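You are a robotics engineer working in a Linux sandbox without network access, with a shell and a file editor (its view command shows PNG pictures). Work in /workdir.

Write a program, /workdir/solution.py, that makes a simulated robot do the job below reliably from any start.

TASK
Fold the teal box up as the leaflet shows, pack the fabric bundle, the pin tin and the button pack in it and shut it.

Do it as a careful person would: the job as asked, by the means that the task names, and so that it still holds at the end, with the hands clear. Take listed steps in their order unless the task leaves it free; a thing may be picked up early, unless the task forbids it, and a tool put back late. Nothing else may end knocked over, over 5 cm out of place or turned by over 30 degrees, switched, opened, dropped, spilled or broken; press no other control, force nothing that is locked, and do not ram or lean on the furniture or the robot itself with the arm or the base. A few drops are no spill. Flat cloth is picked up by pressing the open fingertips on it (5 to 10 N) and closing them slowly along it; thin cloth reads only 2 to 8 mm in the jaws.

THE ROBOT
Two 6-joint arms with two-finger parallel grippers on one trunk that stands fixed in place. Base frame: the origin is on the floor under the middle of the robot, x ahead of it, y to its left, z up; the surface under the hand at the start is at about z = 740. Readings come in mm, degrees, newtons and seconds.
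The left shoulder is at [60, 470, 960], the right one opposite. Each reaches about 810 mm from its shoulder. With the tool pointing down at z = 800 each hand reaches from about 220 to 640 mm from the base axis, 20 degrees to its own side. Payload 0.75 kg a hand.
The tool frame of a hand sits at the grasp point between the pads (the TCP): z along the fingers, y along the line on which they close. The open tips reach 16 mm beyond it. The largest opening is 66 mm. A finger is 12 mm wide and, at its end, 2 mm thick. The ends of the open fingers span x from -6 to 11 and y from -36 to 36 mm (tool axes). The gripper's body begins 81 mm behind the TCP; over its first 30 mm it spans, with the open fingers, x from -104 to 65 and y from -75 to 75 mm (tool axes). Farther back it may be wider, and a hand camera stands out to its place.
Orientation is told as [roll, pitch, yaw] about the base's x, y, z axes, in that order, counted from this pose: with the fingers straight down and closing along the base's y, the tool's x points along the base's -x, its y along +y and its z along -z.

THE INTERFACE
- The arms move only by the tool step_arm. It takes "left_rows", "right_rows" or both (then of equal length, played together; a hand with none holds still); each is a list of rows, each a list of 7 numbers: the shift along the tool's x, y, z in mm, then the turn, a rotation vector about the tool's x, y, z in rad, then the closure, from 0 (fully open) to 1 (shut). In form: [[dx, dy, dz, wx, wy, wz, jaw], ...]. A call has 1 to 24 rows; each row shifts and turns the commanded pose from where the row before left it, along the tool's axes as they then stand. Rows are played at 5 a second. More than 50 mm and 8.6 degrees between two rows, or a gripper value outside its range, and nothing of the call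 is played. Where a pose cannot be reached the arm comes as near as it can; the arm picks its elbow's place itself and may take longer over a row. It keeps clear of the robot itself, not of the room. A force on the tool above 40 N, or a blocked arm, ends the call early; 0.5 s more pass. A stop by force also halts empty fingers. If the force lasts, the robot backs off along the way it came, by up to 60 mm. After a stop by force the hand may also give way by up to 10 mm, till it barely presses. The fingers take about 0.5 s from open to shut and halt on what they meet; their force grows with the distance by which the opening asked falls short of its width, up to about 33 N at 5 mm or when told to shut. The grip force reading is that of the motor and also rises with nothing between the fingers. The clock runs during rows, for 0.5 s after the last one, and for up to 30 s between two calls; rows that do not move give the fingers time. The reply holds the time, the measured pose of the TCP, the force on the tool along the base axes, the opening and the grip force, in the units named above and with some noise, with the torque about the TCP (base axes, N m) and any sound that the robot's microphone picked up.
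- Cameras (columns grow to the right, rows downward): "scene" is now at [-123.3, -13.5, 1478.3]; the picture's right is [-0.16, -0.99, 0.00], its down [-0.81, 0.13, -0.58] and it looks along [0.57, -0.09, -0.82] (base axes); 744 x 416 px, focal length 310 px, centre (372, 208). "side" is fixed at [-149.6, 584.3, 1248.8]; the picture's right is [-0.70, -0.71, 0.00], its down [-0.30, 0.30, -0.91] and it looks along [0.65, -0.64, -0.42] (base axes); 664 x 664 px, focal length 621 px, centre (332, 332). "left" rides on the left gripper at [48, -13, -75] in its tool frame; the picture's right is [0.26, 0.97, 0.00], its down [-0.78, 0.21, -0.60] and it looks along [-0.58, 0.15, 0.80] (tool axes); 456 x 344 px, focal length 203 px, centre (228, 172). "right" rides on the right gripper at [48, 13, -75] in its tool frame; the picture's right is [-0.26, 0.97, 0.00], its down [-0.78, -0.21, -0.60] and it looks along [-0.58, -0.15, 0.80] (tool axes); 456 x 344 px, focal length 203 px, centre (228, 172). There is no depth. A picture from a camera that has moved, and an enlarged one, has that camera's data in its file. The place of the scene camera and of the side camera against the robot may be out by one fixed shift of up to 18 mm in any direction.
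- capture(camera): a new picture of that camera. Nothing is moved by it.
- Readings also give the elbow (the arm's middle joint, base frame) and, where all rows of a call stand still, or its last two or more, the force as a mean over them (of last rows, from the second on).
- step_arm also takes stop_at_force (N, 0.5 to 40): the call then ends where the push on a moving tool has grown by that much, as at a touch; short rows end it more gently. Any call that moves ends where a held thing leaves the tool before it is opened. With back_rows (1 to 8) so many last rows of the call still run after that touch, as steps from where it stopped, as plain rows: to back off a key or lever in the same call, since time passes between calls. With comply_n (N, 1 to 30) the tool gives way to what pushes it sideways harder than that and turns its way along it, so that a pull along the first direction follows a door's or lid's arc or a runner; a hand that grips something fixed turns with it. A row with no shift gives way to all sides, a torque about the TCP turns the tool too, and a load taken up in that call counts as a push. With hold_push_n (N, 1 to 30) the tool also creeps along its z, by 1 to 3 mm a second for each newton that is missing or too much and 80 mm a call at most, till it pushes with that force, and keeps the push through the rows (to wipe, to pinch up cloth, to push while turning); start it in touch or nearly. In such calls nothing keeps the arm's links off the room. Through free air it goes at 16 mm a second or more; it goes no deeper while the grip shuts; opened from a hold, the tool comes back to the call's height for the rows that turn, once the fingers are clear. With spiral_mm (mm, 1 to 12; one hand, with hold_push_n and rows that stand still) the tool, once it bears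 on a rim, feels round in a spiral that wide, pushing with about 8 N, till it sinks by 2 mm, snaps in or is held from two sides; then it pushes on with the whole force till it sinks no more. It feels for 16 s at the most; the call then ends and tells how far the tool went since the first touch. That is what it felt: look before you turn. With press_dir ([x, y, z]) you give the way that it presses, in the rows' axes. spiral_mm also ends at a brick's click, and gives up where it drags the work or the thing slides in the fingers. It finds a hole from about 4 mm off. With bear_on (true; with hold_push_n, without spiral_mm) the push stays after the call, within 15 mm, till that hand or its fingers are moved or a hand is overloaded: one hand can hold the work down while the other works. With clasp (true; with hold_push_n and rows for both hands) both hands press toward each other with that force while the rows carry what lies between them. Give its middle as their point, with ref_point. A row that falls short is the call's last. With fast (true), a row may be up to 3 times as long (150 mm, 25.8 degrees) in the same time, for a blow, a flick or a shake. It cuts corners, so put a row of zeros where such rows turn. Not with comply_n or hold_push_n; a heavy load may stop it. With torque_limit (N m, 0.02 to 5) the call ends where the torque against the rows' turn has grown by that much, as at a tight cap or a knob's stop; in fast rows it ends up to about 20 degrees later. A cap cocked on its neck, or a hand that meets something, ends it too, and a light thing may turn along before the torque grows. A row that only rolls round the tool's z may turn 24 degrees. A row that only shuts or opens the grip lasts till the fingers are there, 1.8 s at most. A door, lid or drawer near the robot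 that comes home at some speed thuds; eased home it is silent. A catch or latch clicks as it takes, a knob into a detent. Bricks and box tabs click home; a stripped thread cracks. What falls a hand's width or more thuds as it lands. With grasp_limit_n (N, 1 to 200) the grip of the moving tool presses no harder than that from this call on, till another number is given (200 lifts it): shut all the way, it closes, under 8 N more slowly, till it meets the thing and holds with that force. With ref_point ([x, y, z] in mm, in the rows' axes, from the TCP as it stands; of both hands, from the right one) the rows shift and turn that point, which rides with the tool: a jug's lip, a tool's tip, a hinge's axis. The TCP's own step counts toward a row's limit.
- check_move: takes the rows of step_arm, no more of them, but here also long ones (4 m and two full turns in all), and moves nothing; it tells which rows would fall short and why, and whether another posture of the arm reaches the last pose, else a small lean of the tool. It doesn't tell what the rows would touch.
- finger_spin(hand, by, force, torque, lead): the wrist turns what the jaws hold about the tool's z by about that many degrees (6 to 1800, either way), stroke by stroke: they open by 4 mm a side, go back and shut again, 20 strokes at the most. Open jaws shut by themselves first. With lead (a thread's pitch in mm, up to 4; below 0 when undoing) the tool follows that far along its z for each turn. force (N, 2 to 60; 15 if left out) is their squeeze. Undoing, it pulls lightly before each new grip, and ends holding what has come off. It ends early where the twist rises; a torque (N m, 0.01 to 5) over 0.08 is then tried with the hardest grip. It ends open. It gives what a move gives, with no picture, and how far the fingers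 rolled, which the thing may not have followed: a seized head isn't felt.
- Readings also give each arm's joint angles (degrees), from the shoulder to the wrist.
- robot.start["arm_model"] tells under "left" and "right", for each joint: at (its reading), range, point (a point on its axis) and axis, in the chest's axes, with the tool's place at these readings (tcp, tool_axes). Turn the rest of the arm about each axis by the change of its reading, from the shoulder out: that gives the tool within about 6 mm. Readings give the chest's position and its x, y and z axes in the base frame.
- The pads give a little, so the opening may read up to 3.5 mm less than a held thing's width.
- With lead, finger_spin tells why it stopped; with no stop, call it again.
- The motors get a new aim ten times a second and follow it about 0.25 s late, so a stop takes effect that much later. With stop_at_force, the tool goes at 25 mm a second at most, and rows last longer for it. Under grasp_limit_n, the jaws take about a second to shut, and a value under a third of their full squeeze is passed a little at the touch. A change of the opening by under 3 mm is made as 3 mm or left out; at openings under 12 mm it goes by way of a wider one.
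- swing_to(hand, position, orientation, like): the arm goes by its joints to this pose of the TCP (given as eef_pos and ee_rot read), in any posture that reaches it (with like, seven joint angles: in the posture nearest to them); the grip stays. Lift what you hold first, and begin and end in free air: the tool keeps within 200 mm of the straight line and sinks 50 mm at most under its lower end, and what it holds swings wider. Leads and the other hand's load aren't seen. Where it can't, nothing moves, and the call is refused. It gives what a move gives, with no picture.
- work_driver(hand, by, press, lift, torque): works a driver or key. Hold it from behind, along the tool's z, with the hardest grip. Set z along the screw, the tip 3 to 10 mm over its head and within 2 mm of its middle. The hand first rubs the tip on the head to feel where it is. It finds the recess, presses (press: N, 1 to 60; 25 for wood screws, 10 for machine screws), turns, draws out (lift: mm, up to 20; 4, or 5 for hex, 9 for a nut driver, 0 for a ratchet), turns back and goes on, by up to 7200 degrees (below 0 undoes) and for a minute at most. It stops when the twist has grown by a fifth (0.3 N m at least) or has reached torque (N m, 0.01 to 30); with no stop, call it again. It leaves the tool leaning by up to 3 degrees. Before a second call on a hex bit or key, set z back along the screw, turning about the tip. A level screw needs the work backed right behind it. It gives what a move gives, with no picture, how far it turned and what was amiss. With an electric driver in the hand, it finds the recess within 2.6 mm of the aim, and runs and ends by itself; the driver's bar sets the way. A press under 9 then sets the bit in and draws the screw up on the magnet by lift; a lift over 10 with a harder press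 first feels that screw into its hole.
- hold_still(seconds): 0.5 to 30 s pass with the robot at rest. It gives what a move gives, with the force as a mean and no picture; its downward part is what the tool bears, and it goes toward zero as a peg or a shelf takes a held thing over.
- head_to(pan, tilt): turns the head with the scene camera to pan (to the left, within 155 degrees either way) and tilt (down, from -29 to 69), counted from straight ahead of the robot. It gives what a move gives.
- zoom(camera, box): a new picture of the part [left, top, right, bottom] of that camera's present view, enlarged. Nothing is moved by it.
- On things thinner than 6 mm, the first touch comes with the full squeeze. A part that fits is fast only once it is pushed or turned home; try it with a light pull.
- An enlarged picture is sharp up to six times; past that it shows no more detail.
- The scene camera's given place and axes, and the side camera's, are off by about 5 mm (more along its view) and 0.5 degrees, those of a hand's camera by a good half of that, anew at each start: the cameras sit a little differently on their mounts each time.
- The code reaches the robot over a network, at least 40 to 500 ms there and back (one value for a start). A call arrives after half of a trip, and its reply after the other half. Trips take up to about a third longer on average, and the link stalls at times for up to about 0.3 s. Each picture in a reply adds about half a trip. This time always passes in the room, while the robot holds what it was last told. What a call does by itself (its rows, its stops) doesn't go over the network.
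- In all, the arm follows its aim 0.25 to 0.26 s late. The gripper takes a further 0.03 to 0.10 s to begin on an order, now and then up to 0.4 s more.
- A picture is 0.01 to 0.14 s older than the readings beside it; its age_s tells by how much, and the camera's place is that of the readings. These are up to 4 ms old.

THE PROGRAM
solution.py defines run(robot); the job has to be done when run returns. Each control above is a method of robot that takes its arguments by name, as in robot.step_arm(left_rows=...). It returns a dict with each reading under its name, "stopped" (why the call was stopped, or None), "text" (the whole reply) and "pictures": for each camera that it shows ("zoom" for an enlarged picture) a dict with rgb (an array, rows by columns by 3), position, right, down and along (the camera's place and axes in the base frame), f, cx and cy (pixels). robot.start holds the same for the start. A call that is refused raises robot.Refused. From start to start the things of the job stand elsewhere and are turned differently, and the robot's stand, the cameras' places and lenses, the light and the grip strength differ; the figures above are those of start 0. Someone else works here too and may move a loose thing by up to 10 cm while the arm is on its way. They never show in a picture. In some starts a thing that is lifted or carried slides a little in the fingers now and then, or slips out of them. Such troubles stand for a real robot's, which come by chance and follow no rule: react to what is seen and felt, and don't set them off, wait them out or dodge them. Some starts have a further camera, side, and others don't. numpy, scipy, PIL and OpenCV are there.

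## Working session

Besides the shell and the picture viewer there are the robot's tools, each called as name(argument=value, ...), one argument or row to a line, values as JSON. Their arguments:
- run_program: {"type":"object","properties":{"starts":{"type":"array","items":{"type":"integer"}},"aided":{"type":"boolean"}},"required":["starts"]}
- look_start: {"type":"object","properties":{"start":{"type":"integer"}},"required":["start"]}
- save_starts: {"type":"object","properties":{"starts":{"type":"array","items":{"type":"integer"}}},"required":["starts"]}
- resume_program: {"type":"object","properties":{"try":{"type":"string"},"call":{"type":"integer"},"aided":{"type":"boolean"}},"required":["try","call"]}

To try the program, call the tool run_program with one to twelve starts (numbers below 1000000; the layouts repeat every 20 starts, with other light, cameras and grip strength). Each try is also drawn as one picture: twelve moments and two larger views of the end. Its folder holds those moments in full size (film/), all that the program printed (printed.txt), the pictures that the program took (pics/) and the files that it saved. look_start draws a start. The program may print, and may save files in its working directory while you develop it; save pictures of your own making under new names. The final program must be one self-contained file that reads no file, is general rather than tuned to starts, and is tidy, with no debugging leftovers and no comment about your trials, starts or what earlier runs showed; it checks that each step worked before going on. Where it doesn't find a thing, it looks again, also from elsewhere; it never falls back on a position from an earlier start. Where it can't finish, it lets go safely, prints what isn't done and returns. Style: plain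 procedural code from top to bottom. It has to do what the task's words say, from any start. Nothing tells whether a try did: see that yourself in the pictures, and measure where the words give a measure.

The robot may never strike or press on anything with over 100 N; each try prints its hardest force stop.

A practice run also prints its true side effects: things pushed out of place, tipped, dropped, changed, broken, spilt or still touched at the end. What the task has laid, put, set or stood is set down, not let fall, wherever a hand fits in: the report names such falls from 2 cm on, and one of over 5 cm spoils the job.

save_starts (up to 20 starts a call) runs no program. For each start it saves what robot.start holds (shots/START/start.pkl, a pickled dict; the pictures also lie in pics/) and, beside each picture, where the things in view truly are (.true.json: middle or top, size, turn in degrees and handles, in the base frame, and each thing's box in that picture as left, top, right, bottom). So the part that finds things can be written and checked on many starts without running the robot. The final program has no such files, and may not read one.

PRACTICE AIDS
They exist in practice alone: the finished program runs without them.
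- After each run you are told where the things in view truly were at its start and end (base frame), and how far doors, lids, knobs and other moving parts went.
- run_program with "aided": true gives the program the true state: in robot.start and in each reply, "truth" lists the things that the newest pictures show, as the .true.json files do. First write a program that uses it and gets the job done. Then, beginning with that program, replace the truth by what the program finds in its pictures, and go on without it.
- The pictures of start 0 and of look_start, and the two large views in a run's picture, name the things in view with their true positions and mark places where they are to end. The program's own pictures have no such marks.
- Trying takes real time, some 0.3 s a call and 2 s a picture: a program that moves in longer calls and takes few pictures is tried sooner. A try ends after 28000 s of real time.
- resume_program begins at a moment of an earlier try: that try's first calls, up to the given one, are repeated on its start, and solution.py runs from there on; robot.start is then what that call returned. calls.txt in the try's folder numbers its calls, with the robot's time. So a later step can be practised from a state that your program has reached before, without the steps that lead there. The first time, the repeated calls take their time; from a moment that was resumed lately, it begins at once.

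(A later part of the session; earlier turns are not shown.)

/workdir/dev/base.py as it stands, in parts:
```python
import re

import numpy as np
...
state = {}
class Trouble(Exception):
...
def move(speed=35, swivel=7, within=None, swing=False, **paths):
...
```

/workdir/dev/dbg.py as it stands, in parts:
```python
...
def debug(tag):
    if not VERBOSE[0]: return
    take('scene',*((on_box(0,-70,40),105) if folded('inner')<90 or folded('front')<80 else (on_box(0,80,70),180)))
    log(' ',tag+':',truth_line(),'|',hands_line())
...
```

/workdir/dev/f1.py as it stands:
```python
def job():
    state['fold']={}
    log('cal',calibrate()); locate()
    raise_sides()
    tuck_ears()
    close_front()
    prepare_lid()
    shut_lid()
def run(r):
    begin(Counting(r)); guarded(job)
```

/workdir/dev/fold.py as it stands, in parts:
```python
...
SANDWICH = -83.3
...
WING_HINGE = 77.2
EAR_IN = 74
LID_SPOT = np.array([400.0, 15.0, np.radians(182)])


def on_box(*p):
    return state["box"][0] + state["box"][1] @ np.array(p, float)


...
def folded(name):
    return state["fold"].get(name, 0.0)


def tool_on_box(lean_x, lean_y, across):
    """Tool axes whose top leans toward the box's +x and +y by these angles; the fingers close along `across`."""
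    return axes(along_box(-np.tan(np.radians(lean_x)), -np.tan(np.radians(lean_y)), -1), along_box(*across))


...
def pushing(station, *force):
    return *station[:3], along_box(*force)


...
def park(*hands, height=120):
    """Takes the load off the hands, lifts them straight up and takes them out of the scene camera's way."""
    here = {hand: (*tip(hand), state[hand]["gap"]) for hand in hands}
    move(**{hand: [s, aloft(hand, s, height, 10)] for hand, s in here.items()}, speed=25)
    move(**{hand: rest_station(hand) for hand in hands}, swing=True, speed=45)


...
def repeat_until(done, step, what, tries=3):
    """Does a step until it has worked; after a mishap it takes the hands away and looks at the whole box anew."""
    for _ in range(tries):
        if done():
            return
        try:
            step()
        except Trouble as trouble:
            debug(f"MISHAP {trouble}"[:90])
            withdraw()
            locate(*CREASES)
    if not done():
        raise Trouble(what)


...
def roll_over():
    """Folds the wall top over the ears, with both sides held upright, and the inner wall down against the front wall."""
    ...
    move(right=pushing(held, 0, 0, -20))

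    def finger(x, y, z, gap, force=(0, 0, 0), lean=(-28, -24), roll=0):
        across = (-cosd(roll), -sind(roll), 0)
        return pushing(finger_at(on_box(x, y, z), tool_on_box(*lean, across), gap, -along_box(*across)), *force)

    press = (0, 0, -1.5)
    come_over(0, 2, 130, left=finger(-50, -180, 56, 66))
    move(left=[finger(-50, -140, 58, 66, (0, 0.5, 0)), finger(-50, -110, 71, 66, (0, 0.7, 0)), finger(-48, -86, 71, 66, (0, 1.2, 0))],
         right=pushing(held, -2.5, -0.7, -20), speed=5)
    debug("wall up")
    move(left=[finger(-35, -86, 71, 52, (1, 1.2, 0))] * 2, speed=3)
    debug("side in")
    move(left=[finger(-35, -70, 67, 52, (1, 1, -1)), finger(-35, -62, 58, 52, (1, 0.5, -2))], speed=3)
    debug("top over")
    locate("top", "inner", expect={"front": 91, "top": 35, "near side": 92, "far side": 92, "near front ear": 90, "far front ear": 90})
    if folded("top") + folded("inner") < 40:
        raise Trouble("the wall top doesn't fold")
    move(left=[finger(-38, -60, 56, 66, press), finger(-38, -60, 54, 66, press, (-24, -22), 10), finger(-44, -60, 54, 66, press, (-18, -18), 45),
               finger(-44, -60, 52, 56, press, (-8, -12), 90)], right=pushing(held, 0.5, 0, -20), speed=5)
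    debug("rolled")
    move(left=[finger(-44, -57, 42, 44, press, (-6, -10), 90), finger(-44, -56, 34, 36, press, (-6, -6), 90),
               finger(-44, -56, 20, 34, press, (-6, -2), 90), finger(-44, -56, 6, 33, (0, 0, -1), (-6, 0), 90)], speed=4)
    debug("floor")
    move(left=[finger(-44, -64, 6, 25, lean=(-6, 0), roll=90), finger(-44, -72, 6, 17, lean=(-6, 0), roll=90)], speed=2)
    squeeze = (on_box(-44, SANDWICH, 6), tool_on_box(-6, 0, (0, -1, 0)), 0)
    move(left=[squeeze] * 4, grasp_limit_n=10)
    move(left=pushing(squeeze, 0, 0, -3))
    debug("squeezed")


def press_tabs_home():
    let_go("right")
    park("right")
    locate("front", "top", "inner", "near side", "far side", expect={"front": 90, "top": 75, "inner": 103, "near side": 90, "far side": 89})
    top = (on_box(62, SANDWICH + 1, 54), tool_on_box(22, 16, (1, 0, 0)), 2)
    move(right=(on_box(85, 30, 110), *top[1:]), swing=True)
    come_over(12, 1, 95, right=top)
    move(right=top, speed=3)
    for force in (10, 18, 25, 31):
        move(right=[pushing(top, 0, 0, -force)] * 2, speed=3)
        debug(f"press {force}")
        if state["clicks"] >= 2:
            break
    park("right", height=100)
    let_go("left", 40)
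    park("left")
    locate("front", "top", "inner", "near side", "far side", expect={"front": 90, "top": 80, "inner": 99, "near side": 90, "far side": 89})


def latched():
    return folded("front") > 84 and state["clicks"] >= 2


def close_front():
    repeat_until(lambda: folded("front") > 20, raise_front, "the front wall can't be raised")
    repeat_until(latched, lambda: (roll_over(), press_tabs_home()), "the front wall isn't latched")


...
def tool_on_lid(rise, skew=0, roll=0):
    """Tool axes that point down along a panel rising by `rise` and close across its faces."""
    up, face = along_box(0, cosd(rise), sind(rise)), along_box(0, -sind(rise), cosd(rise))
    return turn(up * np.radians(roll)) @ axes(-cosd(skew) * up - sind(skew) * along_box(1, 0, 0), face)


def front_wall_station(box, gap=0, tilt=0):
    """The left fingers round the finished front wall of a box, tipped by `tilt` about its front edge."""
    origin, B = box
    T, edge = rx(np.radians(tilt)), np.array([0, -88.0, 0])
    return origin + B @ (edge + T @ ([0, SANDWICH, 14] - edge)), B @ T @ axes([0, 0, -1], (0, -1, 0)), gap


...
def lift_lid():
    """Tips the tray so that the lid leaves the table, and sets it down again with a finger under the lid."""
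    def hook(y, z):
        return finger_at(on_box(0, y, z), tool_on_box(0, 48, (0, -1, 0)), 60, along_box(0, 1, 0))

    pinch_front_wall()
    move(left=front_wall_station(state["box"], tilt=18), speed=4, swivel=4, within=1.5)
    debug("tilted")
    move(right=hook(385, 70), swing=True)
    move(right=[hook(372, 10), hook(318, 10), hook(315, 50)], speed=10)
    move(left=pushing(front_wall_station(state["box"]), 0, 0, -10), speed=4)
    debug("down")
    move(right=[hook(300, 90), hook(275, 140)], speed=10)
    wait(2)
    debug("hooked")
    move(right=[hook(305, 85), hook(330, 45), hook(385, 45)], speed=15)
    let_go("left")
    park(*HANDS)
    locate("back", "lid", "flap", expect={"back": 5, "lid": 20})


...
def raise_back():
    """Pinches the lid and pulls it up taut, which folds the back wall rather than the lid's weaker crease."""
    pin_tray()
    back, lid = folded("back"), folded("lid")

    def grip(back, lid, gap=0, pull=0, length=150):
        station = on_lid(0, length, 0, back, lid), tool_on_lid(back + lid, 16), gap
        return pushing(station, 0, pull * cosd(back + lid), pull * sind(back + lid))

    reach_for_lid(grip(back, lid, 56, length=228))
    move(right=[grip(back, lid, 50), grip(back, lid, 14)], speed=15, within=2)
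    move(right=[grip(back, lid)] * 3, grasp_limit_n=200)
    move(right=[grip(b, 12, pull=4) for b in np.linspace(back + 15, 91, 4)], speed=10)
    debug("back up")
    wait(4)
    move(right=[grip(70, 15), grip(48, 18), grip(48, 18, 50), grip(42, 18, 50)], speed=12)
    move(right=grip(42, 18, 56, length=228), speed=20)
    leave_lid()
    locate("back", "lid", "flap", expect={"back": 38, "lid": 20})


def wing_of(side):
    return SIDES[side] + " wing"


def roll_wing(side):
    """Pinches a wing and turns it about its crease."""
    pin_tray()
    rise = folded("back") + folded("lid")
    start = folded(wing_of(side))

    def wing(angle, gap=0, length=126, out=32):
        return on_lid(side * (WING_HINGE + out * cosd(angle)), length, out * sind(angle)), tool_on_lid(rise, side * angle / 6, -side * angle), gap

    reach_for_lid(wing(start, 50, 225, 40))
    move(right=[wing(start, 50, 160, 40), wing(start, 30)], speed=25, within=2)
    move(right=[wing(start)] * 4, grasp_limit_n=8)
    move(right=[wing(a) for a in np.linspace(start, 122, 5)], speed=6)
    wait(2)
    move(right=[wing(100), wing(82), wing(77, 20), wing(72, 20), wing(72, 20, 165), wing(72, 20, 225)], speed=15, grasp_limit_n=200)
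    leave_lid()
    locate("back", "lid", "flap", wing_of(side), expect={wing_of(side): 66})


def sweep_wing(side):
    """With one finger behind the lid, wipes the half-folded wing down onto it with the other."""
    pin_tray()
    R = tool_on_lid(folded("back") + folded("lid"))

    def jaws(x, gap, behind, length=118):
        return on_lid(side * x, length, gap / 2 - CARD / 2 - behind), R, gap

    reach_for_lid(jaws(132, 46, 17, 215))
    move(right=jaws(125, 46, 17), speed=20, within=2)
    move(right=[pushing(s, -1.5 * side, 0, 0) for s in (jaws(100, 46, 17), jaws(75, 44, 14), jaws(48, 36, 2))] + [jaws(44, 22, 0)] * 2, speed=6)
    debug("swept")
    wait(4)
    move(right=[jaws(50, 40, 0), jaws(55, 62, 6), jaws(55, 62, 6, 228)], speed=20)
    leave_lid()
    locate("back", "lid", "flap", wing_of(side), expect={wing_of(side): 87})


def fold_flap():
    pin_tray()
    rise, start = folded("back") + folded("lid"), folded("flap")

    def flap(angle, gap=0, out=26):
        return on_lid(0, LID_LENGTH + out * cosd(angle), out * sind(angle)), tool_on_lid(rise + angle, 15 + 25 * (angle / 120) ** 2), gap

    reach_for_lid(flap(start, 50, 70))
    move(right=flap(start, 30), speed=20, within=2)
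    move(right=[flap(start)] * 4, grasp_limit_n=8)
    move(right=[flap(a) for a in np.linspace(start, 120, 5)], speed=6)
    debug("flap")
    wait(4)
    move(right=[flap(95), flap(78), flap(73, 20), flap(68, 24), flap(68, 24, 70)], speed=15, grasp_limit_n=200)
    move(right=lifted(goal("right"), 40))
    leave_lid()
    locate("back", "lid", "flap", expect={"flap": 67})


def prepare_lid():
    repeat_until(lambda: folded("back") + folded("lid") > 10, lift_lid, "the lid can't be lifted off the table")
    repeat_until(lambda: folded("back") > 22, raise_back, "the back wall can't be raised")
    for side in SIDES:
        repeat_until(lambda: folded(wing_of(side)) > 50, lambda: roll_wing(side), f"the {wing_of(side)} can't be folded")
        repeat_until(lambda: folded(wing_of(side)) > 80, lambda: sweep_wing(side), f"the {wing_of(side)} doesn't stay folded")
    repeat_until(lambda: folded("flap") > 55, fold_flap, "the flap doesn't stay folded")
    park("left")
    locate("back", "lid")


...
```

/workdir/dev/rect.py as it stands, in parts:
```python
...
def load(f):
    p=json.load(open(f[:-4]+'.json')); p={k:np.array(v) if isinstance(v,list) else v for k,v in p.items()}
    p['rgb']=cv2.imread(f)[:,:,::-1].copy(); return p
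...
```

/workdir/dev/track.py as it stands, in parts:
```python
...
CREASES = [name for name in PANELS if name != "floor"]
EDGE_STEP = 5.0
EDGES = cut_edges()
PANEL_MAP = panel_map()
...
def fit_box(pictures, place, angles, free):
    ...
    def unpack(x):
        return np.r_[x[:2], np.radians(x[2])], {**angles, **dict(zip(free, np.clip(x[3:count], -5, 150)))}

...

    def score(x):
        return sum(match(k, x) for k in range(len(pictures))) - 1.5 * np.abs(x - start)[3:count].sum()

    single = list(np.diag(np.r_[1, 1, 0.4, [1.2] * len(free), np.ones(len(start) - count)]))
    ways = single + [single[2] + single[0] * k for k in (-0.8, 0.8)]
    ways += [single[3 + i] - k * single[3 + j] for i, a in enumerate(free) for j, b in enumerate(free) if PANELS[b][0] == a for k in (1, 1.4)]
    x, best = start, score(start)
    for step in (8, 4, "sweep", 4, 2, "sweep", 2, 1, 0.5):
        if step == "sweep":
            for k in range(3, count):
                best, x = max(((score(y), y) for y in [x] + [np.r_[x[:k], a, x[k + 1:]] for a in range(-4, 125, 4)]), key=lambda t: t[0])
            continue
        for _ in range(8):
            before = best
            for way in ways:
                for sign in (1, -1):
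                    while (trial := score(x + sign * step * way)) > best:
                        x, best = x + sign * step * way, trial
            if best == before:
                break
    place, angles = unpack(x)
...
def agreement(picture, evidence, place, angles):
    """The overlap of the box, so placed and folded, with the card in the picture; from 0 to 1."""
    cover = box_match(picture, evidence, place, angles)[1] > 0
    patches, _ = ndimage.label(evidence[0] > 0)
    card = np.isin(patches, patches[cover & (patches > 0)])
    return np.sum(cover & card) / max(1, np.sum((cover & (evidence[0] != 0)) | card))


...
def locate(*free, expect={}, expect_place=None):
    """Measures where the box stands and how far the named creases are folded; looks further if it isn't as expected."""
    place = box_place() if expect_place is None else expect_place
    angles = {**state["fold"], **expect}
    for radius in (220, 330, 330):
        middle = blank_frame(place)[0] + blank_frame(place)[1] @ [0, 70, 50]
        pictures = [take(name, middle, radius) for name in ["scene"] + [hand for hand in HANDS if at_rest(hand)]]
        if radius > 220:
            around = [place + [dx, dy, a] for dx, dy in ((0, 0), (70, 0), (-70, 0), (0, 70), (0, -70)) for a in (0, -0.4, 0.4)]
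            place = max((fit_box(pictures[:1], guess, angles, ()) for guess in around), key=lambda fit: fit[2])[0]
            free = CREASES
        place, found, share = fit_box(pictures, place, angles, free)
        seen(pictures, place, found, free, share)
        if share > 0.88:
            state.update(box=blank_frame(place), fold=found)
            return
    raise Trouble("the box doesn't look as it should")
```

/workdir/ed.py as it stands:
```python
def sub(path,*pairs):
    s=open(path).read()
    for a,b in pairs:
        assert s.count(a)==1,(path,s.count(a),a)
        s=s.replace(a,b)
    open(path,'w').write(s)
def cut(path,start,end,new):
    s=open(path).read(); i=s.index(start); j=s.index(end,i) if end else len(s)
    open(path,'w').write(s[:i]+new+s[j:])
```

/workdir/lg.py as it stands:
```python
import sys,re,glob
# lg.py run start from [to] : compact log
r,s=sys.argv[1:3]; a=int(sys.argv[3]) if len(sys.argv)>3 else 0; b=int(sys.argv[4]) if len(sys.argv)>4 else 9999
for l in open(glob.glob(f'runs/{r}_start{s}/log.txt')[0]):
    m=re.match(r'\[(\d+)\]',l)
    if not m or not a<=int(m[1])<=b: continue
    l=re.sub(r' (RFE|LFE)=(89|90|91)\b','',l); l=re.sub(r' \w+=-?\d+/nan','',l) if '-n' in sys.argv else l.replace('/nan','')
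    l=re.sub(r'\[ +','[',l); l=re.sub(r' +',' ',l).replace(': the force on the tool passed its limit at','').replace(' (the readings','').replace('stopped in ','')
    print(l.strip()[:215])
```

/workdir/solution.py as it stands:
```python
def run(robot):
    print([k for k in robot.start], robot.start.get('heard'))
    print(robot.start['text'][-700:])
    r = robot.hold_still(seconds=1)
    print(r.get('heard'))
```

```bash
cd /workdir && python3 lg.py 054 2 0 | cut -c1-230 | tail -32; cat dev/fake.py; cat dev/tt.py dev/tv.py
```

```text
[255] MISHAP row 3 (right hand) 42 N (the : box [406, -36, 742] y-163 t1 RS=89 LS=89 RBE=83 LBE=84 FW=90 WT=81 IW=99 | l p=[-44 -84 6] e=[0 0 0] F=[5 -8 0] w=8.6 | r p=[64 -80 56] e=[0 0 0] F=[0 -1 2] w=0.0
[266] repeat_until: at [406 -35] y198 err [3.7 0.5 -0.1] t0 ag 0.96 FW=92/90 WT=69/81 IW=115 BW=-4/-0 L=4/0 LF=0/0 RS=87 RFE=94 RBE=84/83 RW=1/0 LS=92/90 LBE=83 LW=1/1 ;
[286] wall up: box [404, -36, 741] y-161 t0 RS=89 LS=89 RBE=83 LBE=84 FW=90 WT=81 IW=98 | l p=[-70 -78 57] e=[8 2 -1] F=[10 -13 3] w=63.7 | r p=[81 34 27] e=[0 4 -1] F=[9 -3 21] w=2.1
[288] side in: box [404, -36, 743] y-161 t1 RS=90 LS=92 RBE=83 LBE=84 FW=90 WT=81 IW=98 | l p=[-55 -76 67] e=[3 6 7] F=[-15 14 -4] w=52.5 | r p=[81 35 27] e=[-1 5 -1] F=[10 -3 22] w=2.1
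[290] top over: box [404, -36, 741] y-160 t0 RS=90 LS=92 RBE=83 LBE=84 FW=90 WT=81 IW=98 | l p=[-57 -61 45] e=[2 -4 -2] F=[5 -16 6] w=52.3 | r p=[81 35 27] e=[-1 5 -1] F=[10 -2 23] w=2.1
[291] roll_over: at [405 -36] y200 err [1.2 0.5 0.3] t0 ag 0.96 WT=22/81 IW=115/98 ;
[293] rolled: box [404, -37, 744] y-160 t2 RS=90 LS=92 RBE=83 LBE=84 FW=90 WT=81 IW=98 | l p=[-43 -88 47] e=[0 -1 1] F=[-7 13 -5] w=55.9 | r p=[82 32 27] e=[0 6 -1] F=[3 -2 24] w=2.1
[295] floor: box [404, -37, 741] y-160 t0 RS=89 LS=92 RBE=83 LBE=84 FW=90 WT=81 IW=98 | l p=[-43 -76 4] e=[1 -4 -2] F=[7 -19 5] w=32.5 | r p=[82 32 27] e=[0 7 -1] F=[2 -3 21] w=2.1
[299] squeezed: box [404, -37, 742] y-160 t0 RS=89 LS=92 RBE=83 LBE=84 FW=90 WT=81 IW=99 | l p=[-44 -82 8] e=[0 2 2] F=[0 6 0] w=8.8 | r p=[83 33 27] e=[1 7 -1] F=[3 -2 24] w=2.1
[304] press_tabs_home: at [407 -36] y200 err [2.7 -0. 0.3] t0 ag 0.97 FW=90/90 WT=75/81 IW=102/99 RS=89/89 LS=93/92 ;
[314] press 10: box [404, -35, 742] y-160 t0 RS=89 LS=92 RBE=83 LBE=84 FW=90 WT=81 IW=99 | l p=[-44 -84 8] e=[-1 0 2] F=[-2 8 0] w=8.8 | r p=[61 -83 57] e=[-1 -1 3] F=[-1 0 15] w=0.8
[316] press 18: box [404, -36, 742] y-160 t0 RS=89 LS=92 RBE=83 LBE=84 FW=90 WT=82 IW=98 | l p=[-43 -84 8] e=[0 1 2] F=[-1 8 0] w=8.8 | r p=[62 -82 57] e=[0 0 3] F=[-4 -4 20] w=0.0
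[318] press 25: box [403, -37, 742] y-160 t1 RS=89 LS=92 RBE=83 LBE=84 FW=90 WT=86 IW=94 | l p=[-42 -83 8] e=[1 1 2] F=[-2 8 0] w=8.8 | r p=[63 -82 57] e=[1 1 3] F=[-11 -9 24] w=0.0
[319] stopped: row 3 (right hand) 40 N (the reading
[320] MISHAP row 3 (right hand) 40 N (the : box [403, -37, 742] y-160 t1 RS=89 LS=92 RBE=83 LBE=84 FW=90 WT=90 IW=91 | l p=[-41 -83 9] e=[0 0 0] F=[3 -8 0] w=8.8 | r p=[64 -82 56] e=[0 0 0] F=[-1 -1 3] w=0.0
[331] repeat_until: at [402 -37] y201 err [2.7 0.5 0.3] t0 ag 0.96 FW=91/89 WT=75/89 IW=102 BW=-4/-0 L=4/0 LF=-1/0 RS=89 RBE=84/83 RW=2/0 LS=94/90 LBE=84 LW=3/1 ;
[345] wall up: box [402, -37, 741] y-158 t0 RS=89 LS=92 RBE=83 LBE=84 FW=89 WT=89 IW=90 | l p=[-73 -80 56] e=[4 0 -1] F=[9 -12 2] w=63.7 | r p=[80 33 26] e=[-1 3 -2] F=[1 -7 24] w=2.1
[347] side in: box [402, -37, 744] y-158 t2 RS=91 LS=92 RBE=83 LBE=84 FW=90 WT=89 IW=90 | l p=[-57 -77 68] e=[1 5 7] F=[-14 12 -4] w=51.7 | r p=[79 33 26] e=[-2 4 -2] F=[3 -7 26] w=2.1
[349] top over: box [401, -37, 741] y-157 t0 RS=91 LS=92 RBE=83 LBE=84 FW=90 WT=89 IW=90 | l p=[-59 -61 45] e=[0 -3 -3] F=[3 -15 6] w=51.5 | r p=[79 34 26] e=[-2 5 -2] F=[2 -6 26] w=2.1
[350] roll_over: at [403 -38] y203 err [2.3 -0.5 0.1] t0 ag 0.97 WT=85/89 IW=102/90 ;
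[352] rolled: box [401, -38, 744] y-157 t1 RS=91 LS=92 RBE=83 LBE=84 FW=90 WT=89 IW=90 | l p=[-44 -88 46] e=[-1 -1 0] F=[-3 8 -6] w=55.9 | r p=[82 31 26] e=[-1 5 -2] F=[-1 -4 25] w=2.1
[354] floor: box [401, -38, 741] y-157 t0 RS=90 LS=92 RBE=83 LBE=84 FW=90 WT=89 IW=90 | l p=[-44 -75 4] e=[0 -2 -2] F=[5 -20 5] w=32.5 | r p=[82 31 26] e=[-1 6 -2] F=[-2 -6 23] w=2.1
[358] squeezed: box [402, -39, 742] y-157 t0 RS=89 LS=92 RBE=83 LBE=84 FW=90 WT=89 IW=91 | l p=[-44 -81 8] e=[0 2 2] F=[-5 17 0] w=8.3 | r p=[82 32 26] e=[-1 6 -2] F=[-1 -3 24] w=2.1
[363] press_tabs_home: at [405 -38] y203 err [2.7 -0. -0.1] t0 ag 0.97 FW=90/90 WT=75/89 IW=101/91 RS=89/89 LS=92/92 ;
[372] press 10: box [402, -38, 742] y-157 t0 RS=89 LS=92 RBE=83 LBE=84 FW=90 WT=89 IW=91 | l p=[-43 -84 8] e=[0 1 2] F=[-1 7 0] w=8.3 | r p=[61 -83 57] e=[-1 -1 3] F=[-5 -4 14] w=1.6
[374] press 18: box [402, -38, 742] y-157 t0 RS=89 LS=92 RBE=83 LBE=84 FW=90 WT=89 IW=91 | l p=[-43 -84 8] e=[0 1 2] F=[-2 8 -1] w=8.3 | r p=[61 -83 56] e=[-1 0 2] F=[-10 -8 22] w=0.5
[376] press 25: box [402, -38, 742] y-157 t0 RS=89 LS=92 RBE=83 LBE=84 FW=90 WT=90 IW=91 | l p=[-42 -83 8] e=[1 1 2] F=[0 7 1] w=8.6 | r p=[63 -82 56] e=[1 0 2] F=[-11 -8 28] w=0.0
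[377] stopped: row 3 (right hand) 40 N (the reading
[378] MISHAP row 3 (right hand) 40 N (the : box [402, -39, 742] y-157 t0 RS=89 LS=92 RBE=83 LBE=84 FW=90 WT=90 IW=90 | l p=[-41 -83 8] e=[0 0 0] F=[3 -7 0] w=8.6 | r p=[63 -82 56] e=[0 0 0] F=[-1 -1 2] w=0.0
[389] repeat_until: at [401 -39] y204 err [3.7 0.5 -0.3] t0 ag 0.96 FW=91/89 WT=75/90 IW=79 BW=-4/-0 L=4/0 LF=-1/0 RS=88 RBE=84/83 RW=2/0 LS=93/90 LBE=84 LW=2/1 ;
[389] FAILED Trouble("the front wall isn't latched")
[390] failed: box [397, -39, 742] y-156 t0 RBE=83 FW=89 WT=90 |
"""python3 dev/fake.py [-v] [dx dy dyaw]: dry run of the steps with perfect tracking; prints reach/singularity/clearance per move"""
import numpy as np, sys, traceback, pickle, glob
from scipy.spatial import cKDTree
G={'__name__':'x'}; exec(open('/workdir/solution.py').read(),G); st=G['state']
def grid(*r): return np.stack(np.meshgrid(*[np.linspace(a,b,max(2,int(abs(b-a)/8)+1)) for a,b in r]),-1).reshape(-1,3)
BODY=np.vstack([grid((-32,28),(-75,75),(-97,-125)),grid((-110,-62),(-22,22),(-105,-150)),grid((-62,-30),(-12,12),(-110,-130)),grid((-30,30),(-32,32),(-125,-235)),grid((40,62),(-22,22),(-85,-110))])
def cloud(h,q,gap):
    p,R=G['tip_pose'](h,q); pts=[BODY]
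    for s in np.arange(0,98,6):
        w=min(5+.37*s,29); a=gap/2+.07*s; b=gap/2+min(2+.45*s,29)
        for sg in(1,-1): pts.append(grid((-w,w),(sg*a,sg*b),(-s,-s)))
    P=p+np.vstack(pts)@R.T
    e,w,_,_=G['chain'](h,q); F=e+np.linspace(0,1,12)[:,None]*(w-e)
    return np.vstack([P]+[F+d*30 for d in np.r_[np.eye(3),-np.eye(3)]])
def boxcloud():
    import cv2; out=[]
    for n,(_,_,_,c) in G['PANELS'].items():
        c=np.array(c,np.float32); g=grid((c[:,0].min(),c[:,0].max()),(c[:,1].min(),c[:,1].max()),(1.5,1.5))
        g=g[[cv2.pointPolygonTest(c,(float(x),float(y)),True)>-1 for x,y,_ in g]]
        out.append(G['on_panel'](n,st['fold'],g)@st['box'][1].T+st['box'][0])
    return cKDTree(np.vstack(out))
n=[0,0]; SW=[False]
lj=G['lay_out_by_joints']
def lj2(*a): SW[0]=True; return lj(*a)
G['lay_out_by_joints']=lj2
def play(tracks,**o):
    L=len(next(iter(tracks.values()))); m={h:[999,0,9999,0,999,999] for h in tracks}; dm=999; bc=boxcloud() if SW[0] else None; SW[0]=False
    for k in range(L):
        for h,t in tracks.items():
            q,gap,push=t[k]; dq=np.degrees(np.abs(q-st[h]['goal']).max()); st[h].update(goal=q,q=q,gap=gap,push=push)
            p,R=G['tip_pose'](h,q); a=m[h]; a[0]=min(a[0],abs(np.degrees(q[4]))); a[1]=max(a[1],G['wrist_reach'](h,p,R)); a[3]=max(a[3],dq)
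        if k%3==0 or k==L-1 or bc:
            C={h:cloud(h,st[h]['q'],st[h]['gap']) for h in G['HANDS']}
            dm=min(dm,cKDTree(C['left']).query(C['right'][::2])[0].min())
            for h in tracks:
                c=C[h]; m[h][2]=min(m[h][2],np.maximum(c[:,0]-180,c[:,2]-830).min()); m[h][4]=min(m[h][4],c[:len(BODY),2].min()-740)
                if bc: m[h][5]=min(m[h][5],bc.query(c)[0].min())
    n[0]+=1+(L-1)//24; n[1]+=L*.2+.8
    f=[x for x in traceback.extract_stack() if x.filename=='<string>' and x.name not in('move','settle','<lambda>')]
    bad=dm<25 or any(a[0]<14 or a[1]>585 or a[2]<15 or a[3]>17 or a[4]<24 or a[5]<18 for a in m.values())
    if bad or '-v' in sys.argv: print('!' if bad else ' ',*[f'{x.name}:{x.lineno}' for x in f[-2:]],f'n{L} apart{dm:.0f}',*[f"| {h[0]} q4>{a[0]:.0f} reach{a[1]:.0f} plat{a[2]:.0f} dq{a[3]:.0f} body{a[4]:.0f} box{a[5]:.0f} q={np.degrees(st[h]['q']).round().astype(int)}" for h,a in m.items()])
class Rb:
    start={}; Refused=Exception
    def __getattr__(s,k): return lambda **kw: st['reply']
def locate(*names,expect={},expect_place=None):
    st['fold'].update(expect); who=sys._getframe(1).f_code.co_name
    if who=='tip_up': st['fold'].update({'far side':9} if not st['fold'].get('far side') else {'far side':33,'near side':10})
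    if who=='press_tabs_home': st['clicks']=2
    if who=='roll_over': st['fold']['top']=62
    if who in('roll_wing','sweep_wing'): st['fold'].update(back=30,lid=24)
    if expect_place is not None: st['box']=G['blank_frame'](expect_place)
a=[float(x) for x in sys.argv[1:] if x!='-v']+[0,0,0]
def calibrate():
    st.update(pickle.load(open(glob.glob('/workdir/runs/020_start7/ck77.pkl')[0],'rb')))
    for h in G['HANDS']: st[h]['push']=np.zeros(6); st[h].update(offset=np.zeros(6),shift=np.zeros(3)); st[h]['goal']=st[h]['q']=G['posture'](h,*G['rest_station'](h)[:2])
    st.update(clicks=0,carrying=False); st['reply']=dict(st['reply'],left_width=9,right_width=3,heard='click'); st['box']=G['blank_frame'](G['SPOT']+[a[0],a[1],np.radians(a[2])])
G.update(play=play,FAKE=True,locate=locate,calibrate=calibrate,robot=Rb())
for k in('debug','checkpoint','learn_friction','note','take','log','print'): G[k]=lambda *a,**k:None
if 'fake_hook' in G: G['fake_hook']()
G['job'](); print('calls, seconds',n)
"""test tracker on old data: tt.py id[,id..] free names"""
import sys,pickle,time,numpy as np,cv2
sys.path.insert(0,'/workdir')
G={'__name__':'x'}; exec(''.join(open(f'/workdir/dev/{p}.py').read() for p in('base','look','track')),G)
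np.set_printoptions(precision=1,suppress=True,linewidth=200)
SH={'near side':'RS','far side':'LS','near front ear':'RFE','far front ear':'LFE','near back ear':'RBE','far back ear':'LBE','front':'FW','top':'WT','inner':'IW','back':'BW','lid':'L','flap':'LF','near wing':'RW','far wing':'LW'}
LG={v:k for k,v in SH.items()}
def draw(pic,place,ang,col=(255,0,0),img=None):
    img=pic['rgb'].copy() if img is None else img
    o,B=G['blank_frame'](place)
    for n,(_,_,_,c) in G['PANELS'].items():
        P=G['on_panel'](n,ang,np.c_[np.array(c),np.full(len(c),1.5)])@B.T+o
        cv2.polylines(img,[np.int32((G['project'](pic,P)-0.5)*16)],True,col,1,cv2.LINE_AA,4)
    return img
def evimg(pic):
    f,e=G['box_evidence'](pic)
    return np.uint8(np.dstack([np.clip(e,0,1)*255,(f+1)*100,(f+1)*100]))
if __name__=='__main__':
    D={d['id']:d for d in pickle.load(open('/tmp/old.pkl','rb'))}
    rng=np.random.default_rng(0); ims=[]
    for spec in sys.argv[1:]:
        i,fr=spec.split(':'); d=D[i]; free=[LG[k] for k in fr.split(',') if k]
        pl=d['place']+rng.normal(size=3)*[8,8,0.04]; a={**d['fold'],**{n:d['fold'].get(n,0)+rng.normal()*12 for n in free}}
        t=time.time(); p,ang,ag=G['fit_box'](d['pic'],pl,a,free)[:3]
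        print(i,d['tag'],d['pic']['rgb'].shape,f'{time.time()-t:.1f}s',(p-d['place'])*[1,1,57.3],f'{ag:.3f}',' '.join(f"{SH[n]}={ang[n]:.0f}/{d['fold'].get(n,0):.0f}" for n in free))
        ims.append(np.hstack([draw(d['pic'],p,ang),evimg(d['pic'])]))
    w=max(i.shape[1] for i in ims)
    cv2.imwrite('/tmp/tt.png',np.vstack([np.pad(i,((0,0),(0,w-i.shape[1]),(0,0))) for i in ims[:4]])[...,::-1])
"""tv.py locfile [t] : overlays of found (red) / true (yellow) on the pictures of a locate"""
import sys,pickle,numpy as np,cv2
sys.path.insert(0,'/workdir/dev'); from tt import *
d=pickle.load(open(sys.argv[1],'rb')); t=d['truth'].get('teal box'); ims=[]
for p in d['pics']:
    S=2 if p is d['pics'][0] else 1.63
    p=dict(p,rgb=cv2.resize(p['rgb'],None,fx=S,fy=S,interpolation=cv2.INTER_CUBIC),f=p['f']*S,cx=p['cx']*S,cy=p['cy']*S)
    if len(sys.argv)>2: im=draw(p,np.r_[t['centre'][:2],np.radians(t['yaw'])],{**d['found'],**d['true_fold']},(255,255,0))
    else: im=draw(p,d['place'],d['found'])
    ims.append(im)
rest=np.hstack(ims[1:]) if len(ims)>1 else ims[0][:1]
w=max(ims[0].shape[1],rest.shape[1])
cv2.imwrite('/tmp/tv.png',np.vstack([np.pad(i,((0,0),(0,w-i.shape[1]),(0,0))) for i in(ims[0],rest)])[...,::-1])
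```

```bash
cd /workdir && cat > /tmp/p1.py <<'EOF'
from ed import sub,cut
sub('dev/fold.py',
("""finger(-48, -86, 71, 66, (0, 1.2, 0))],
         right=pushing(held, -2.5, -0.7, -20), speed=5)""","""finger(-48, -93, 71, 66, (0, 1.2, 0))],
         right=pushing(held, -2.5, -2.2, -20), speed=5)"""),
("[finger(-35, -86, 71, 52, (1, 1.2, 0))] * 2","[finger(-35, -91, 71, 52, (1, 1.2, 0))] * 2"),
("finger(-35, -62, 58, 52, (1, 0.5, -2))","finger(-35, -60, 58, 52, (1, 0.5, -2))"),
("right=pushing(held, 0.5, 0, -20), speed=5)","right=pushing(held, 0, -1, -20), speed=5)"),
("""    squeeze = (on_box(-44, SANDWICH, 6), tool_on_box(-6, 0, (0, -1, 0)), 0)
    move(left=[squeeze] * 4, grasp_limit_n=10)
    move(left=pushing(squeeze, 0, 0, -3))
    debug("squeezed")
""","""    squeeze_walls()


def squeeze_walls():
    \"\"\"Squeezes the inner wall against the front wall, so that its tabs stand over their slots, then holds it lightly.\"\"\"
    station = (on_box(-44, SANDWICH, 6), tool_on_box(-6, 0, (0, -1, 0)), 0)
    for force in (18, 28, 28):
        move(left=[station] * 6, grasp_limit_n=force)
        debug(f"squeezed {force}")
        if state["reply"]["left_width"] < 11:
            move(left=[pushing(station, 0, 0, -3)] * 2, grasp_limit_n=6)
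            return
    raise Trouble("the inner wall doesn't come upright")
"""),
("""    move(right=top, speed=3)
    for force in (10, 18, 25, 31):
        move(right=[pushing(top, 0, 0, -force)] * 2, speed=3)
        debug(f"press {force}")
        if state["clicks"] >= 2:
            break
""","""    clicks = state["clicks"]
    for most in (22, 27, 27):
        move(right=[top] + [pushing(top, 0, 0, -force) for force in (8, *np.linspace(12, most, 6), most, most, most, 10, 0)], speed=3)
        debug(f"press {most}")
        if state["clicks"] >= clicks + 2:
            break
"""),
("""    locate("front", "top", "inner", "near side", "far side", expect={"front": 90, "top": 80, "inner": 99, "near side": 90, "far side": 89})
""","""    locate("front", "top", "inner", "near side", "far side", expect=LATCHED)
"""),
("""    return folded("front") > 84 and state["clicks"] >= 2
""","""    \"\"\"Unless the tabs hold it, the front wall springs back.\"\"\"
    return folded("front") > 84 and folded("top") + folded("inner") > 140
"""),
("""    repeat_until(latched, lambda: (roll_over(), press_tabs_home()), "the front wall isn't latched")
""","""    repeat_until(latched, lambda: (roll_over(), press_tabs_home()), "the front wall isn't latched", 4)
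    state["fold"].update(LATCHED)
    state["loose"] = [name for name in CREASES if name not in LATCHED]
"""),
("EAR_IN = 74\n","""EAR_IN = 74
LATCHED = {"front": 90, "top": 81, "inner": 99, "near side": 89, "far side": 89, "near front ear": 90, "far front ear": 90}
"""),
("            locate(*CREASES)\n","            locate(*state[\"loose\"])\n"),
("move(right=[hook(300, 90), hook(275, 140)], speed=10)","move(right=[hook(300, 90), hook(268, 118), hook(236, 137)], speed=10)"),
("move(right=[hook(305, 85), hook(330, 45), hook(385, 45)], speed=15)","move(right=[hook(272, 112), hook(305, 85), hook(330, 45), hook(385, 45)], speed=15)"),
("""locate("back", "lid", "flap", expect={"back": 5, "lid": 20})""","""locate_lid(expect={"back": 8, "lid": 18})"""),
("tool_on_lid(back + lid, 16), gap","tool_on_lid(max(back + lid, 24), 16), gap"),
("""locate("back", "lid", "flap", expect={"back": 38, "lid": 20})""","""locate_lid(expect={"back": 38, "lid": 15})"""),
("""locate("back", "lid", "flap", wing_of(side), expect={wing_of(side): 66})""","""locate_lid(wing_of(side), expect={wing_of(side): 66})"""),
("""locate("back", "lid", "flap", wing_of(side), expect={wing_of(side): 87})""","""locate_lid(wing_of(side), expect={wing_of(side): 87})"""),
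("""locate("back", "lid", "flap", expect={"flap": 67})""","""locate_lid(expect={"flap": 67})"""),
("""folded("back") + folded("lid") > 10, lift_lid""","""folded("back") + folded("lid") > 17, lift_lid"""),
("""    park("left")
    locate("back", "lid")
""","""    park("left")
    locate_lid()
"""),
("""def front_wall_station(box""","""def locate_lid(*more, expect={}):
    locate("back", "lid", "flap", "near back ear", "far back ear", *more, expect=expect)


def front_wall_station(box"""),
)
sub('dev/track.py',
("np.clip(x[3:count], -5, 150)","np.clip(x[3:count], -5, [MOST_FOLDED.get(name, 150) for name in free])"),
("""EDGE_STEP = 5.0
""","""MOST_FOLDED = {"top": 100, "inner": 115}
CHAINS = [{"front": range(0, 95, 9), "top": range(0, 101, 20), "inner": range(0, 111, 22)}, {"back": range(0, 95, 6), "lid": range(0, 95, 6)}]
EDGE_STEP = 5.0
"""),
("""        if step == "sweep":
            for k in range(3, count):
                best, x = max(((score(y), y) for y in [x] + [np.r_[x[:k], a, x[k + 1:]] for a in range(-4, 125, 4)]), key=lambda t: t[0])
            continue
""","""        if step in ("chains", "sweep"):
            for grid in CHAINS if step == "chains" else [{name: range(-4, 125, 4)} for name in free]:
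                if set(grid) <= set(free):
                    trials = np.tile(x, (1 + np.prod([len(values) for values in grid.values()]), 1))
                    trials[1:, [3 + free.index(name) for name in grid]] = list(itertools.product(*grid.values()))
                    x = max(trials, key=score)
                    best = score(x)
            continue
"""),
("""for step in (8, 4, "sweep", 4, 2, "sweep", 2, 1, 0.5):""","""for step in (8, 4, "chains", "sweep", 4, 2, "sweep", 2, 1, 0.5):"""),
("""    card = np.isin(patches, patches[cover & (patches > 0)])
""","""    card = np.isin(patches, patches[cover & (patches > 0)]) & (ndimage.distance_transform_edt(~cover) < 25)
"""),
("            free = CREASES\n","            free = state[\"loose\"]\n"),
)
sub('dev/base.py',("import re\n","import itertools\nimport re\n"))
sub('dev/f1.py',("state['fold']={}","state.update(fold={},loose=CREASES)"))
EOF
python3 /tmp/p1.py && cat > dev/tr.py <<'EOF'
"""tr.py run_start/locN [..] : refit saved locate data with the present tracker"""
import sys,pickle,time,glob,numpy as np
sys.path.insert(0,'/workdir/dev'); from tt import *
LATCHED={"front": 90, "top": 81, "inner": 99, "near side": 89, "far side": 89, "near front ear": 90, "far front ear": 90}
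def one(f):
    d=pickle.load(open(f,'rb')); t=d['truth'].get('teal box'); tf=d['true_fold']; free=list(d['free']); ang={**d['prior'][1],**{n:d['found'][n] for n in free}}
    if tf.get('back',0)>3 and tf.get('front',90)>85:
        ang.update(LATCHED); free=[n for n in free if n not in LATCHED]; free+=[n for n in('near back ear','far back ear') if n not in free]
    t0=time.time(); p,a,ag=G['fit_box'](d['pics'],d['place'],ang,free)
    err=np.r_[p[:2]-t['centre'][:2],np.degrees(G['wrap'](p[2]-np.radians(t['yaw'])))]
    return f"{f[5:]} {d['tag']} {time.time()-t0:.0f}s {err} {ag:.2f} "+' '.join(f"{SH[n]}={a[n]:.0f}/{tf.get(n,np.nan):.0f}" for n in free).replace('/nan','')
if __name__=='__main__':
    from multiprocessing import Pool
    for l in Pool(4).imap(one,sys.argv[1:]): print(l)
EOF
nproc; python3 dev/tr.py runs/054_start13/loc{242,252,265,289,329,358,378,406,427,438,467,501,529,563}.pkl runs/054_start2/loc{266,331,389}.pkl
```

```text
2
054_start13/loc242.pkl raise_front 8s [ 0.7 -0.4  0.6] 0.95 FW=50/47 WT=-3/1 IW=-1/1 RS=90/88 LS=70/70
054_start13/loc252.pkl roll_over 2s [ 2.2 -2.9 -0. ] 0.84 WT=51/31 IW=71/8
054_start13/loc265.pkl press_tabs_home 9s [ 1.7 -0.9 -0.2] 0.96 FW=90/89 WT=79/81 IW=103/85 RS=89/90 LS=90/89
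054_start13/loc289.pkl repeat_until 32s [ 0.7 -0.4 -0.2] 0.96 FW=55/52 WT=58/52 IW=50/57 BW=-1/-0 L=2/0 LF=-3/-0 RS=86 RFE=78 RBE=85/87 RW=1/0 LS=81 LFE=83 LBE=80 LW=-1/1
054_start13/loc329.pkl repeat_until 32s [ 1.4 -0.9 -0.4] 0.97 FW=53/52 WT=45/52 IW=65/57 BW=-2/-0 L=3/0 LF=-2/-0 RS=85 RFE=80 RBE=87/87 RW=0/0 LS=82 LFE=81 LBE=81 LW=0/1
054_start13/loc358.pkl press_tabs_home 7s [ 2.6 -1.4 -0.6] 0.96 FW=91/90 WT=75/71 IW=110/109 RS=88/89 LS=89/88
054_start13/loc378.pkl press_tabs_home 11s [ 2.  -1.4 -0.2] 0.96 FW=90 WT=80/80 IW=99 RS=90 LS=90
054_start13/loc406.pkl lift_lid 9s [ 2.  -1.  -0.4] 0.97 BW=6 L=10/9 LF=2/1
054_start13/loc427.pkl raise_back 7s [ 1.8 -2.  -1. ] 0.92 BW=40/37 L=9/11 LF=-4 RBE=89/87 LBE=86/84
054_start13/loc438.pkl roll_wing 10s [ 2.4 -3.  -1.4] 0.90 BW=43/37 L=5/8 LF=-4 RW=61 RBE=89/87 LBE=87/84
054_start13/loc467.pkl sweep_wing 9s [ 1.7 -3.  -0.8] 0.90 BW=40/34 L=6/10 LF=-5 RW=88 RBE=90/87 LBE=87/84
054_start13/loc501.pkl roll_wing 8s [ 1.3 -3.  -1.2] 0.92 BW=38/36 L=9/8 LF=-4 LW=70 RBE=90/87 LBE=86/84
054_start13/loc529.pkl fold_flap 8s [ 1.7 -2.  -1. ] 0.93 BW=35/33 L=11/11 LF=66 RBE=89/87 LBE=85/83
054_start13/loc563.pkl shut_lid 8s [ 1.3 -3.5 -0.6] 0.92 BW=89 L=92/92
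054_start2/loc266.pkl repeat_until 20s [ 3.7  0.5 -0.1] 0.96 FW=92/90 WT=70/81 IW=115 BW=-2/-0 L=2/0 LF=1/0 RS=87 RFE=94 RBE=83/83 RW=1/0 LS=92 LFE=91/90 LBE=83 LW=1/1
054_start2/loc331.pkl repeat_until 21s [2.3 0.5 0.5] 0.97 FW=91/89 WT=75/89 IW=102 BW=-4/-0 L=4/0 LF=-1/0 RS=89 RFE=90 RBE=84/83 RW=2/0 LS=93 LFE=90/90 LBE=83 LW=3/1
054_start2/loc389.pkl repeat_until 17s [ 3.7  0.5 -0.3] 0.96 FW=91/89 WT=75/90 IW=79 BW=-4/-0 L=4/0 LF=-1/0 RS=88 RFE=91 RBE=84/83 RW=2/0 LS=93 LFE=90/90 LBE=84 LW=2/1
```

```bash
cd /workdir && python3 dev/tv.py runs/054_start13/loc467.pkl t
```

```text
(no output)
```

View /tmp/tv.png

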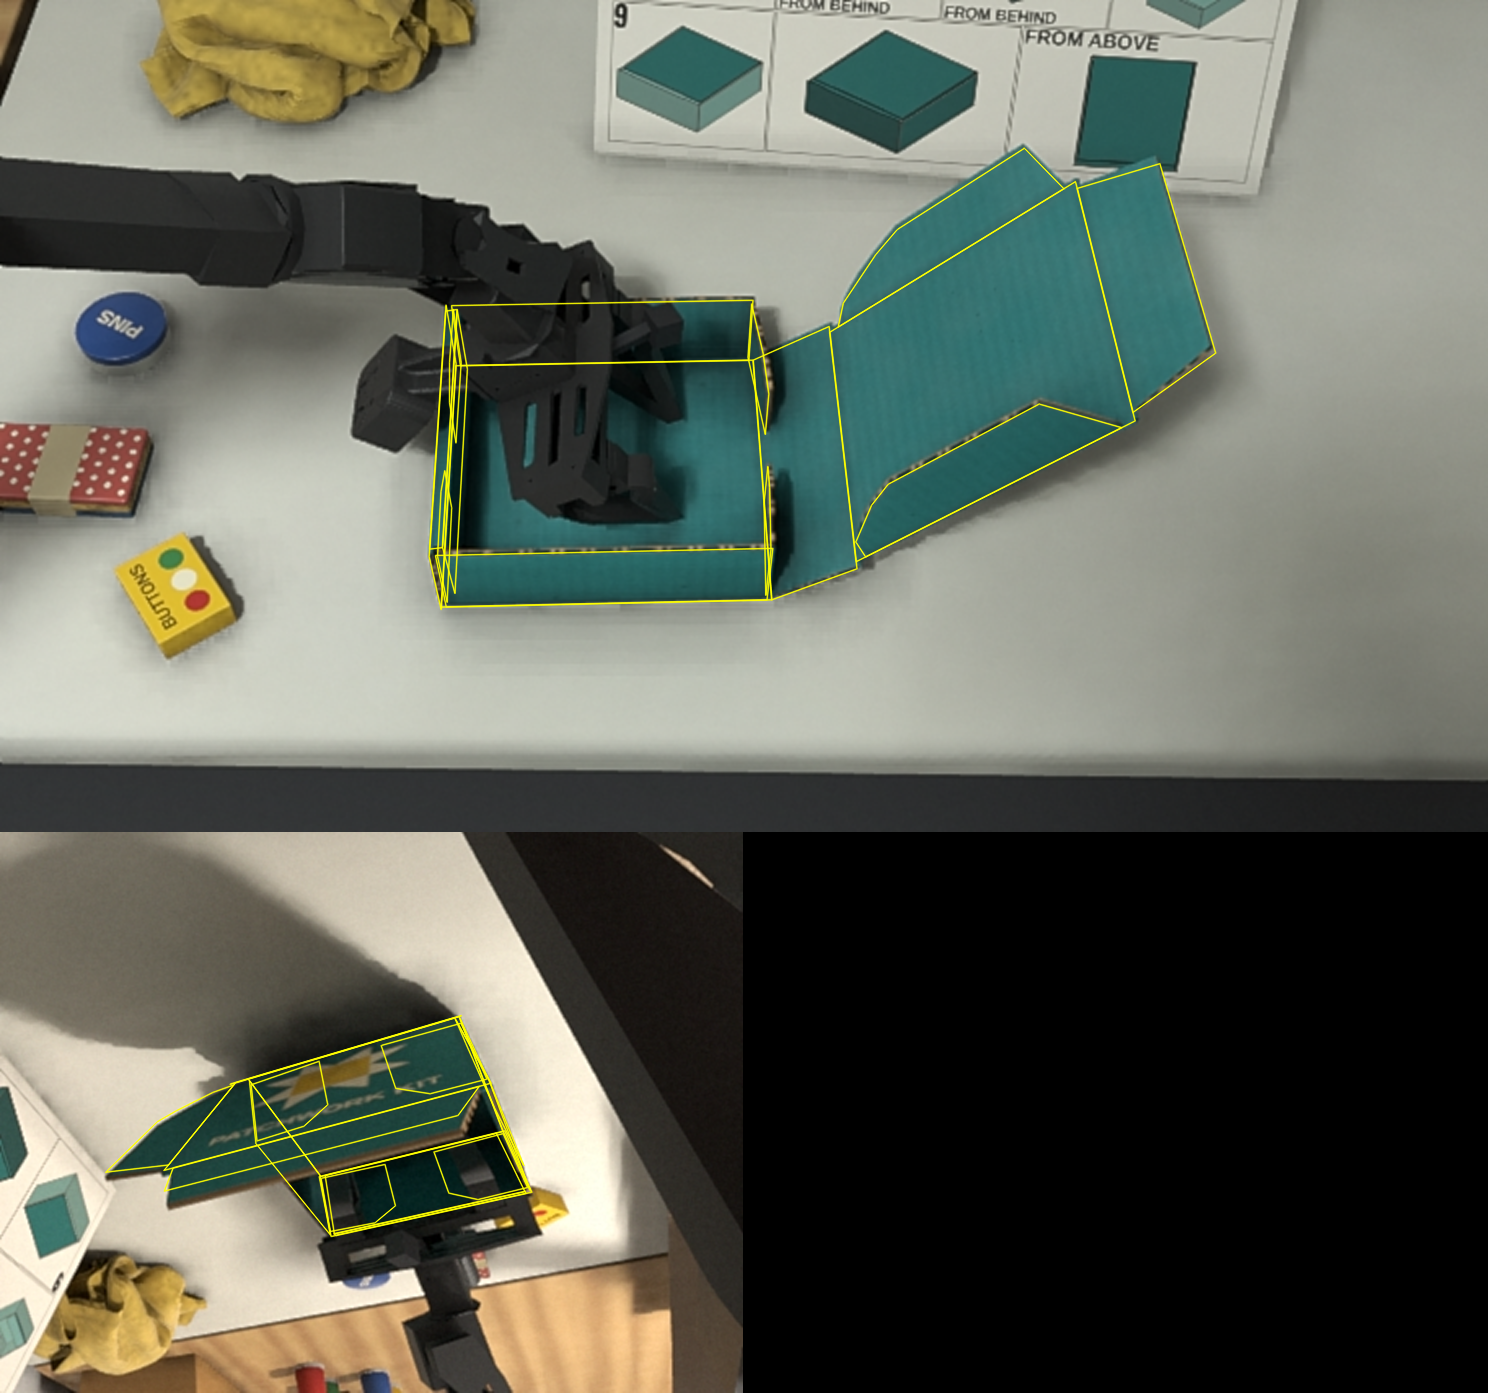

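```bash
cd /workdir && python3 - <<'EOF'
import json,glob,numpy as np
for s in range(20):
    T={}
    for f in glob.glob(f'shots/{s}/pics/*.true.json'):
        d=json.load(open(f)); d=d if isinstance(d,list) else d.get('things',d)
        for t in d: T[t['name']]=t
    it=[T.get(n) for n in('fabric bundle','pin tin','button pack')]
    a=np.radians(195); B=np.array([[np.cos(a),-np.sin(a)],[np.sin(a),np.cos(a)]])
    o=[]
    for t in it:
        if t: c=np.array(t['centre'][:2]); o.append(f"{c.round().astype(int)} y{t.get('yaw',0):.0f} b{((c-[405,-25])@B).round().astype(int)}")
        else: o.append('-')
    others=[(n,np.array(t['centre'][:2])) for n,t in T.items() if 'centre' in t and n not in('fabric bundle','pin tin','button pack') and 'teal' not in n]
    near=min((np.linalg.norm(c-np.array(t['centre'][:2])),n) for n,c in others for t in it if t)
    print(s,' | '.join(o),f'{near[0]:.0f} {near[1]}')
print(it)
EOF
```

```text
Traceback (most recent call last):
  File "<stdin>", line 14, in <module>
ValueError: min() iterable argument is empty
```

```bash
cd /workdir && ls shots/0/pics; head -c 900 shots/0/pics/000_scene.true.json
```

```text
000_left.json
000_left.png
000_left.true.json
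000_right.json
000_right.png
000_right.true.json
000_scene.json
000_scene.png
000_scene.true.json
000_side.json
000_side.png
000_side.true.json
{"time_s": 0.0, "things": [{"name": "teal box", "centre": [434.0, -246.0, 741.0], "size": [163.0, 173.0, 3.0], "yaw": 174.0, "tilt": 0, "foot_top_z": [740.0, 743.0], "box": [385, 170, 450, 216]}, {"name": "fabric bundle", "centre": [384.0, 253.0, 749.0], "size": [85.0, 50.0, 18.0], "yaw": -92.0, "tilt": 0, "foot_top_z": [740.0, 758.0], "box": [226, 216, 261, 237]}, {"name": "teal box inside", "top": [434.0, -247.0, 743.0], "size": [136.0, 136.0], "yaw": 174.0}, {"name": "pin tin", "centre": [672.0, 271.0, 749.0], "size": [51.0, 51.0, 18.0], "yaw": 77.0, "tilt": 0, "foot_top_z": [740.0, 758.0], "box": [236, 147, 253, 161]}, {"name": "button pack", "centre": [640.0, 171.0, 749.0], "size": [55.0, 40.0, 18.0], "yaw": 54.0, "tilt": 0, "foot_top_z": [740.0, 758.0], "box": [264, 149, 286, 166]}, {"name": "teal box right front ear", "centre": [339.0, -123.0, 741.0], "handles": [[345.0, -101.0, 7
```

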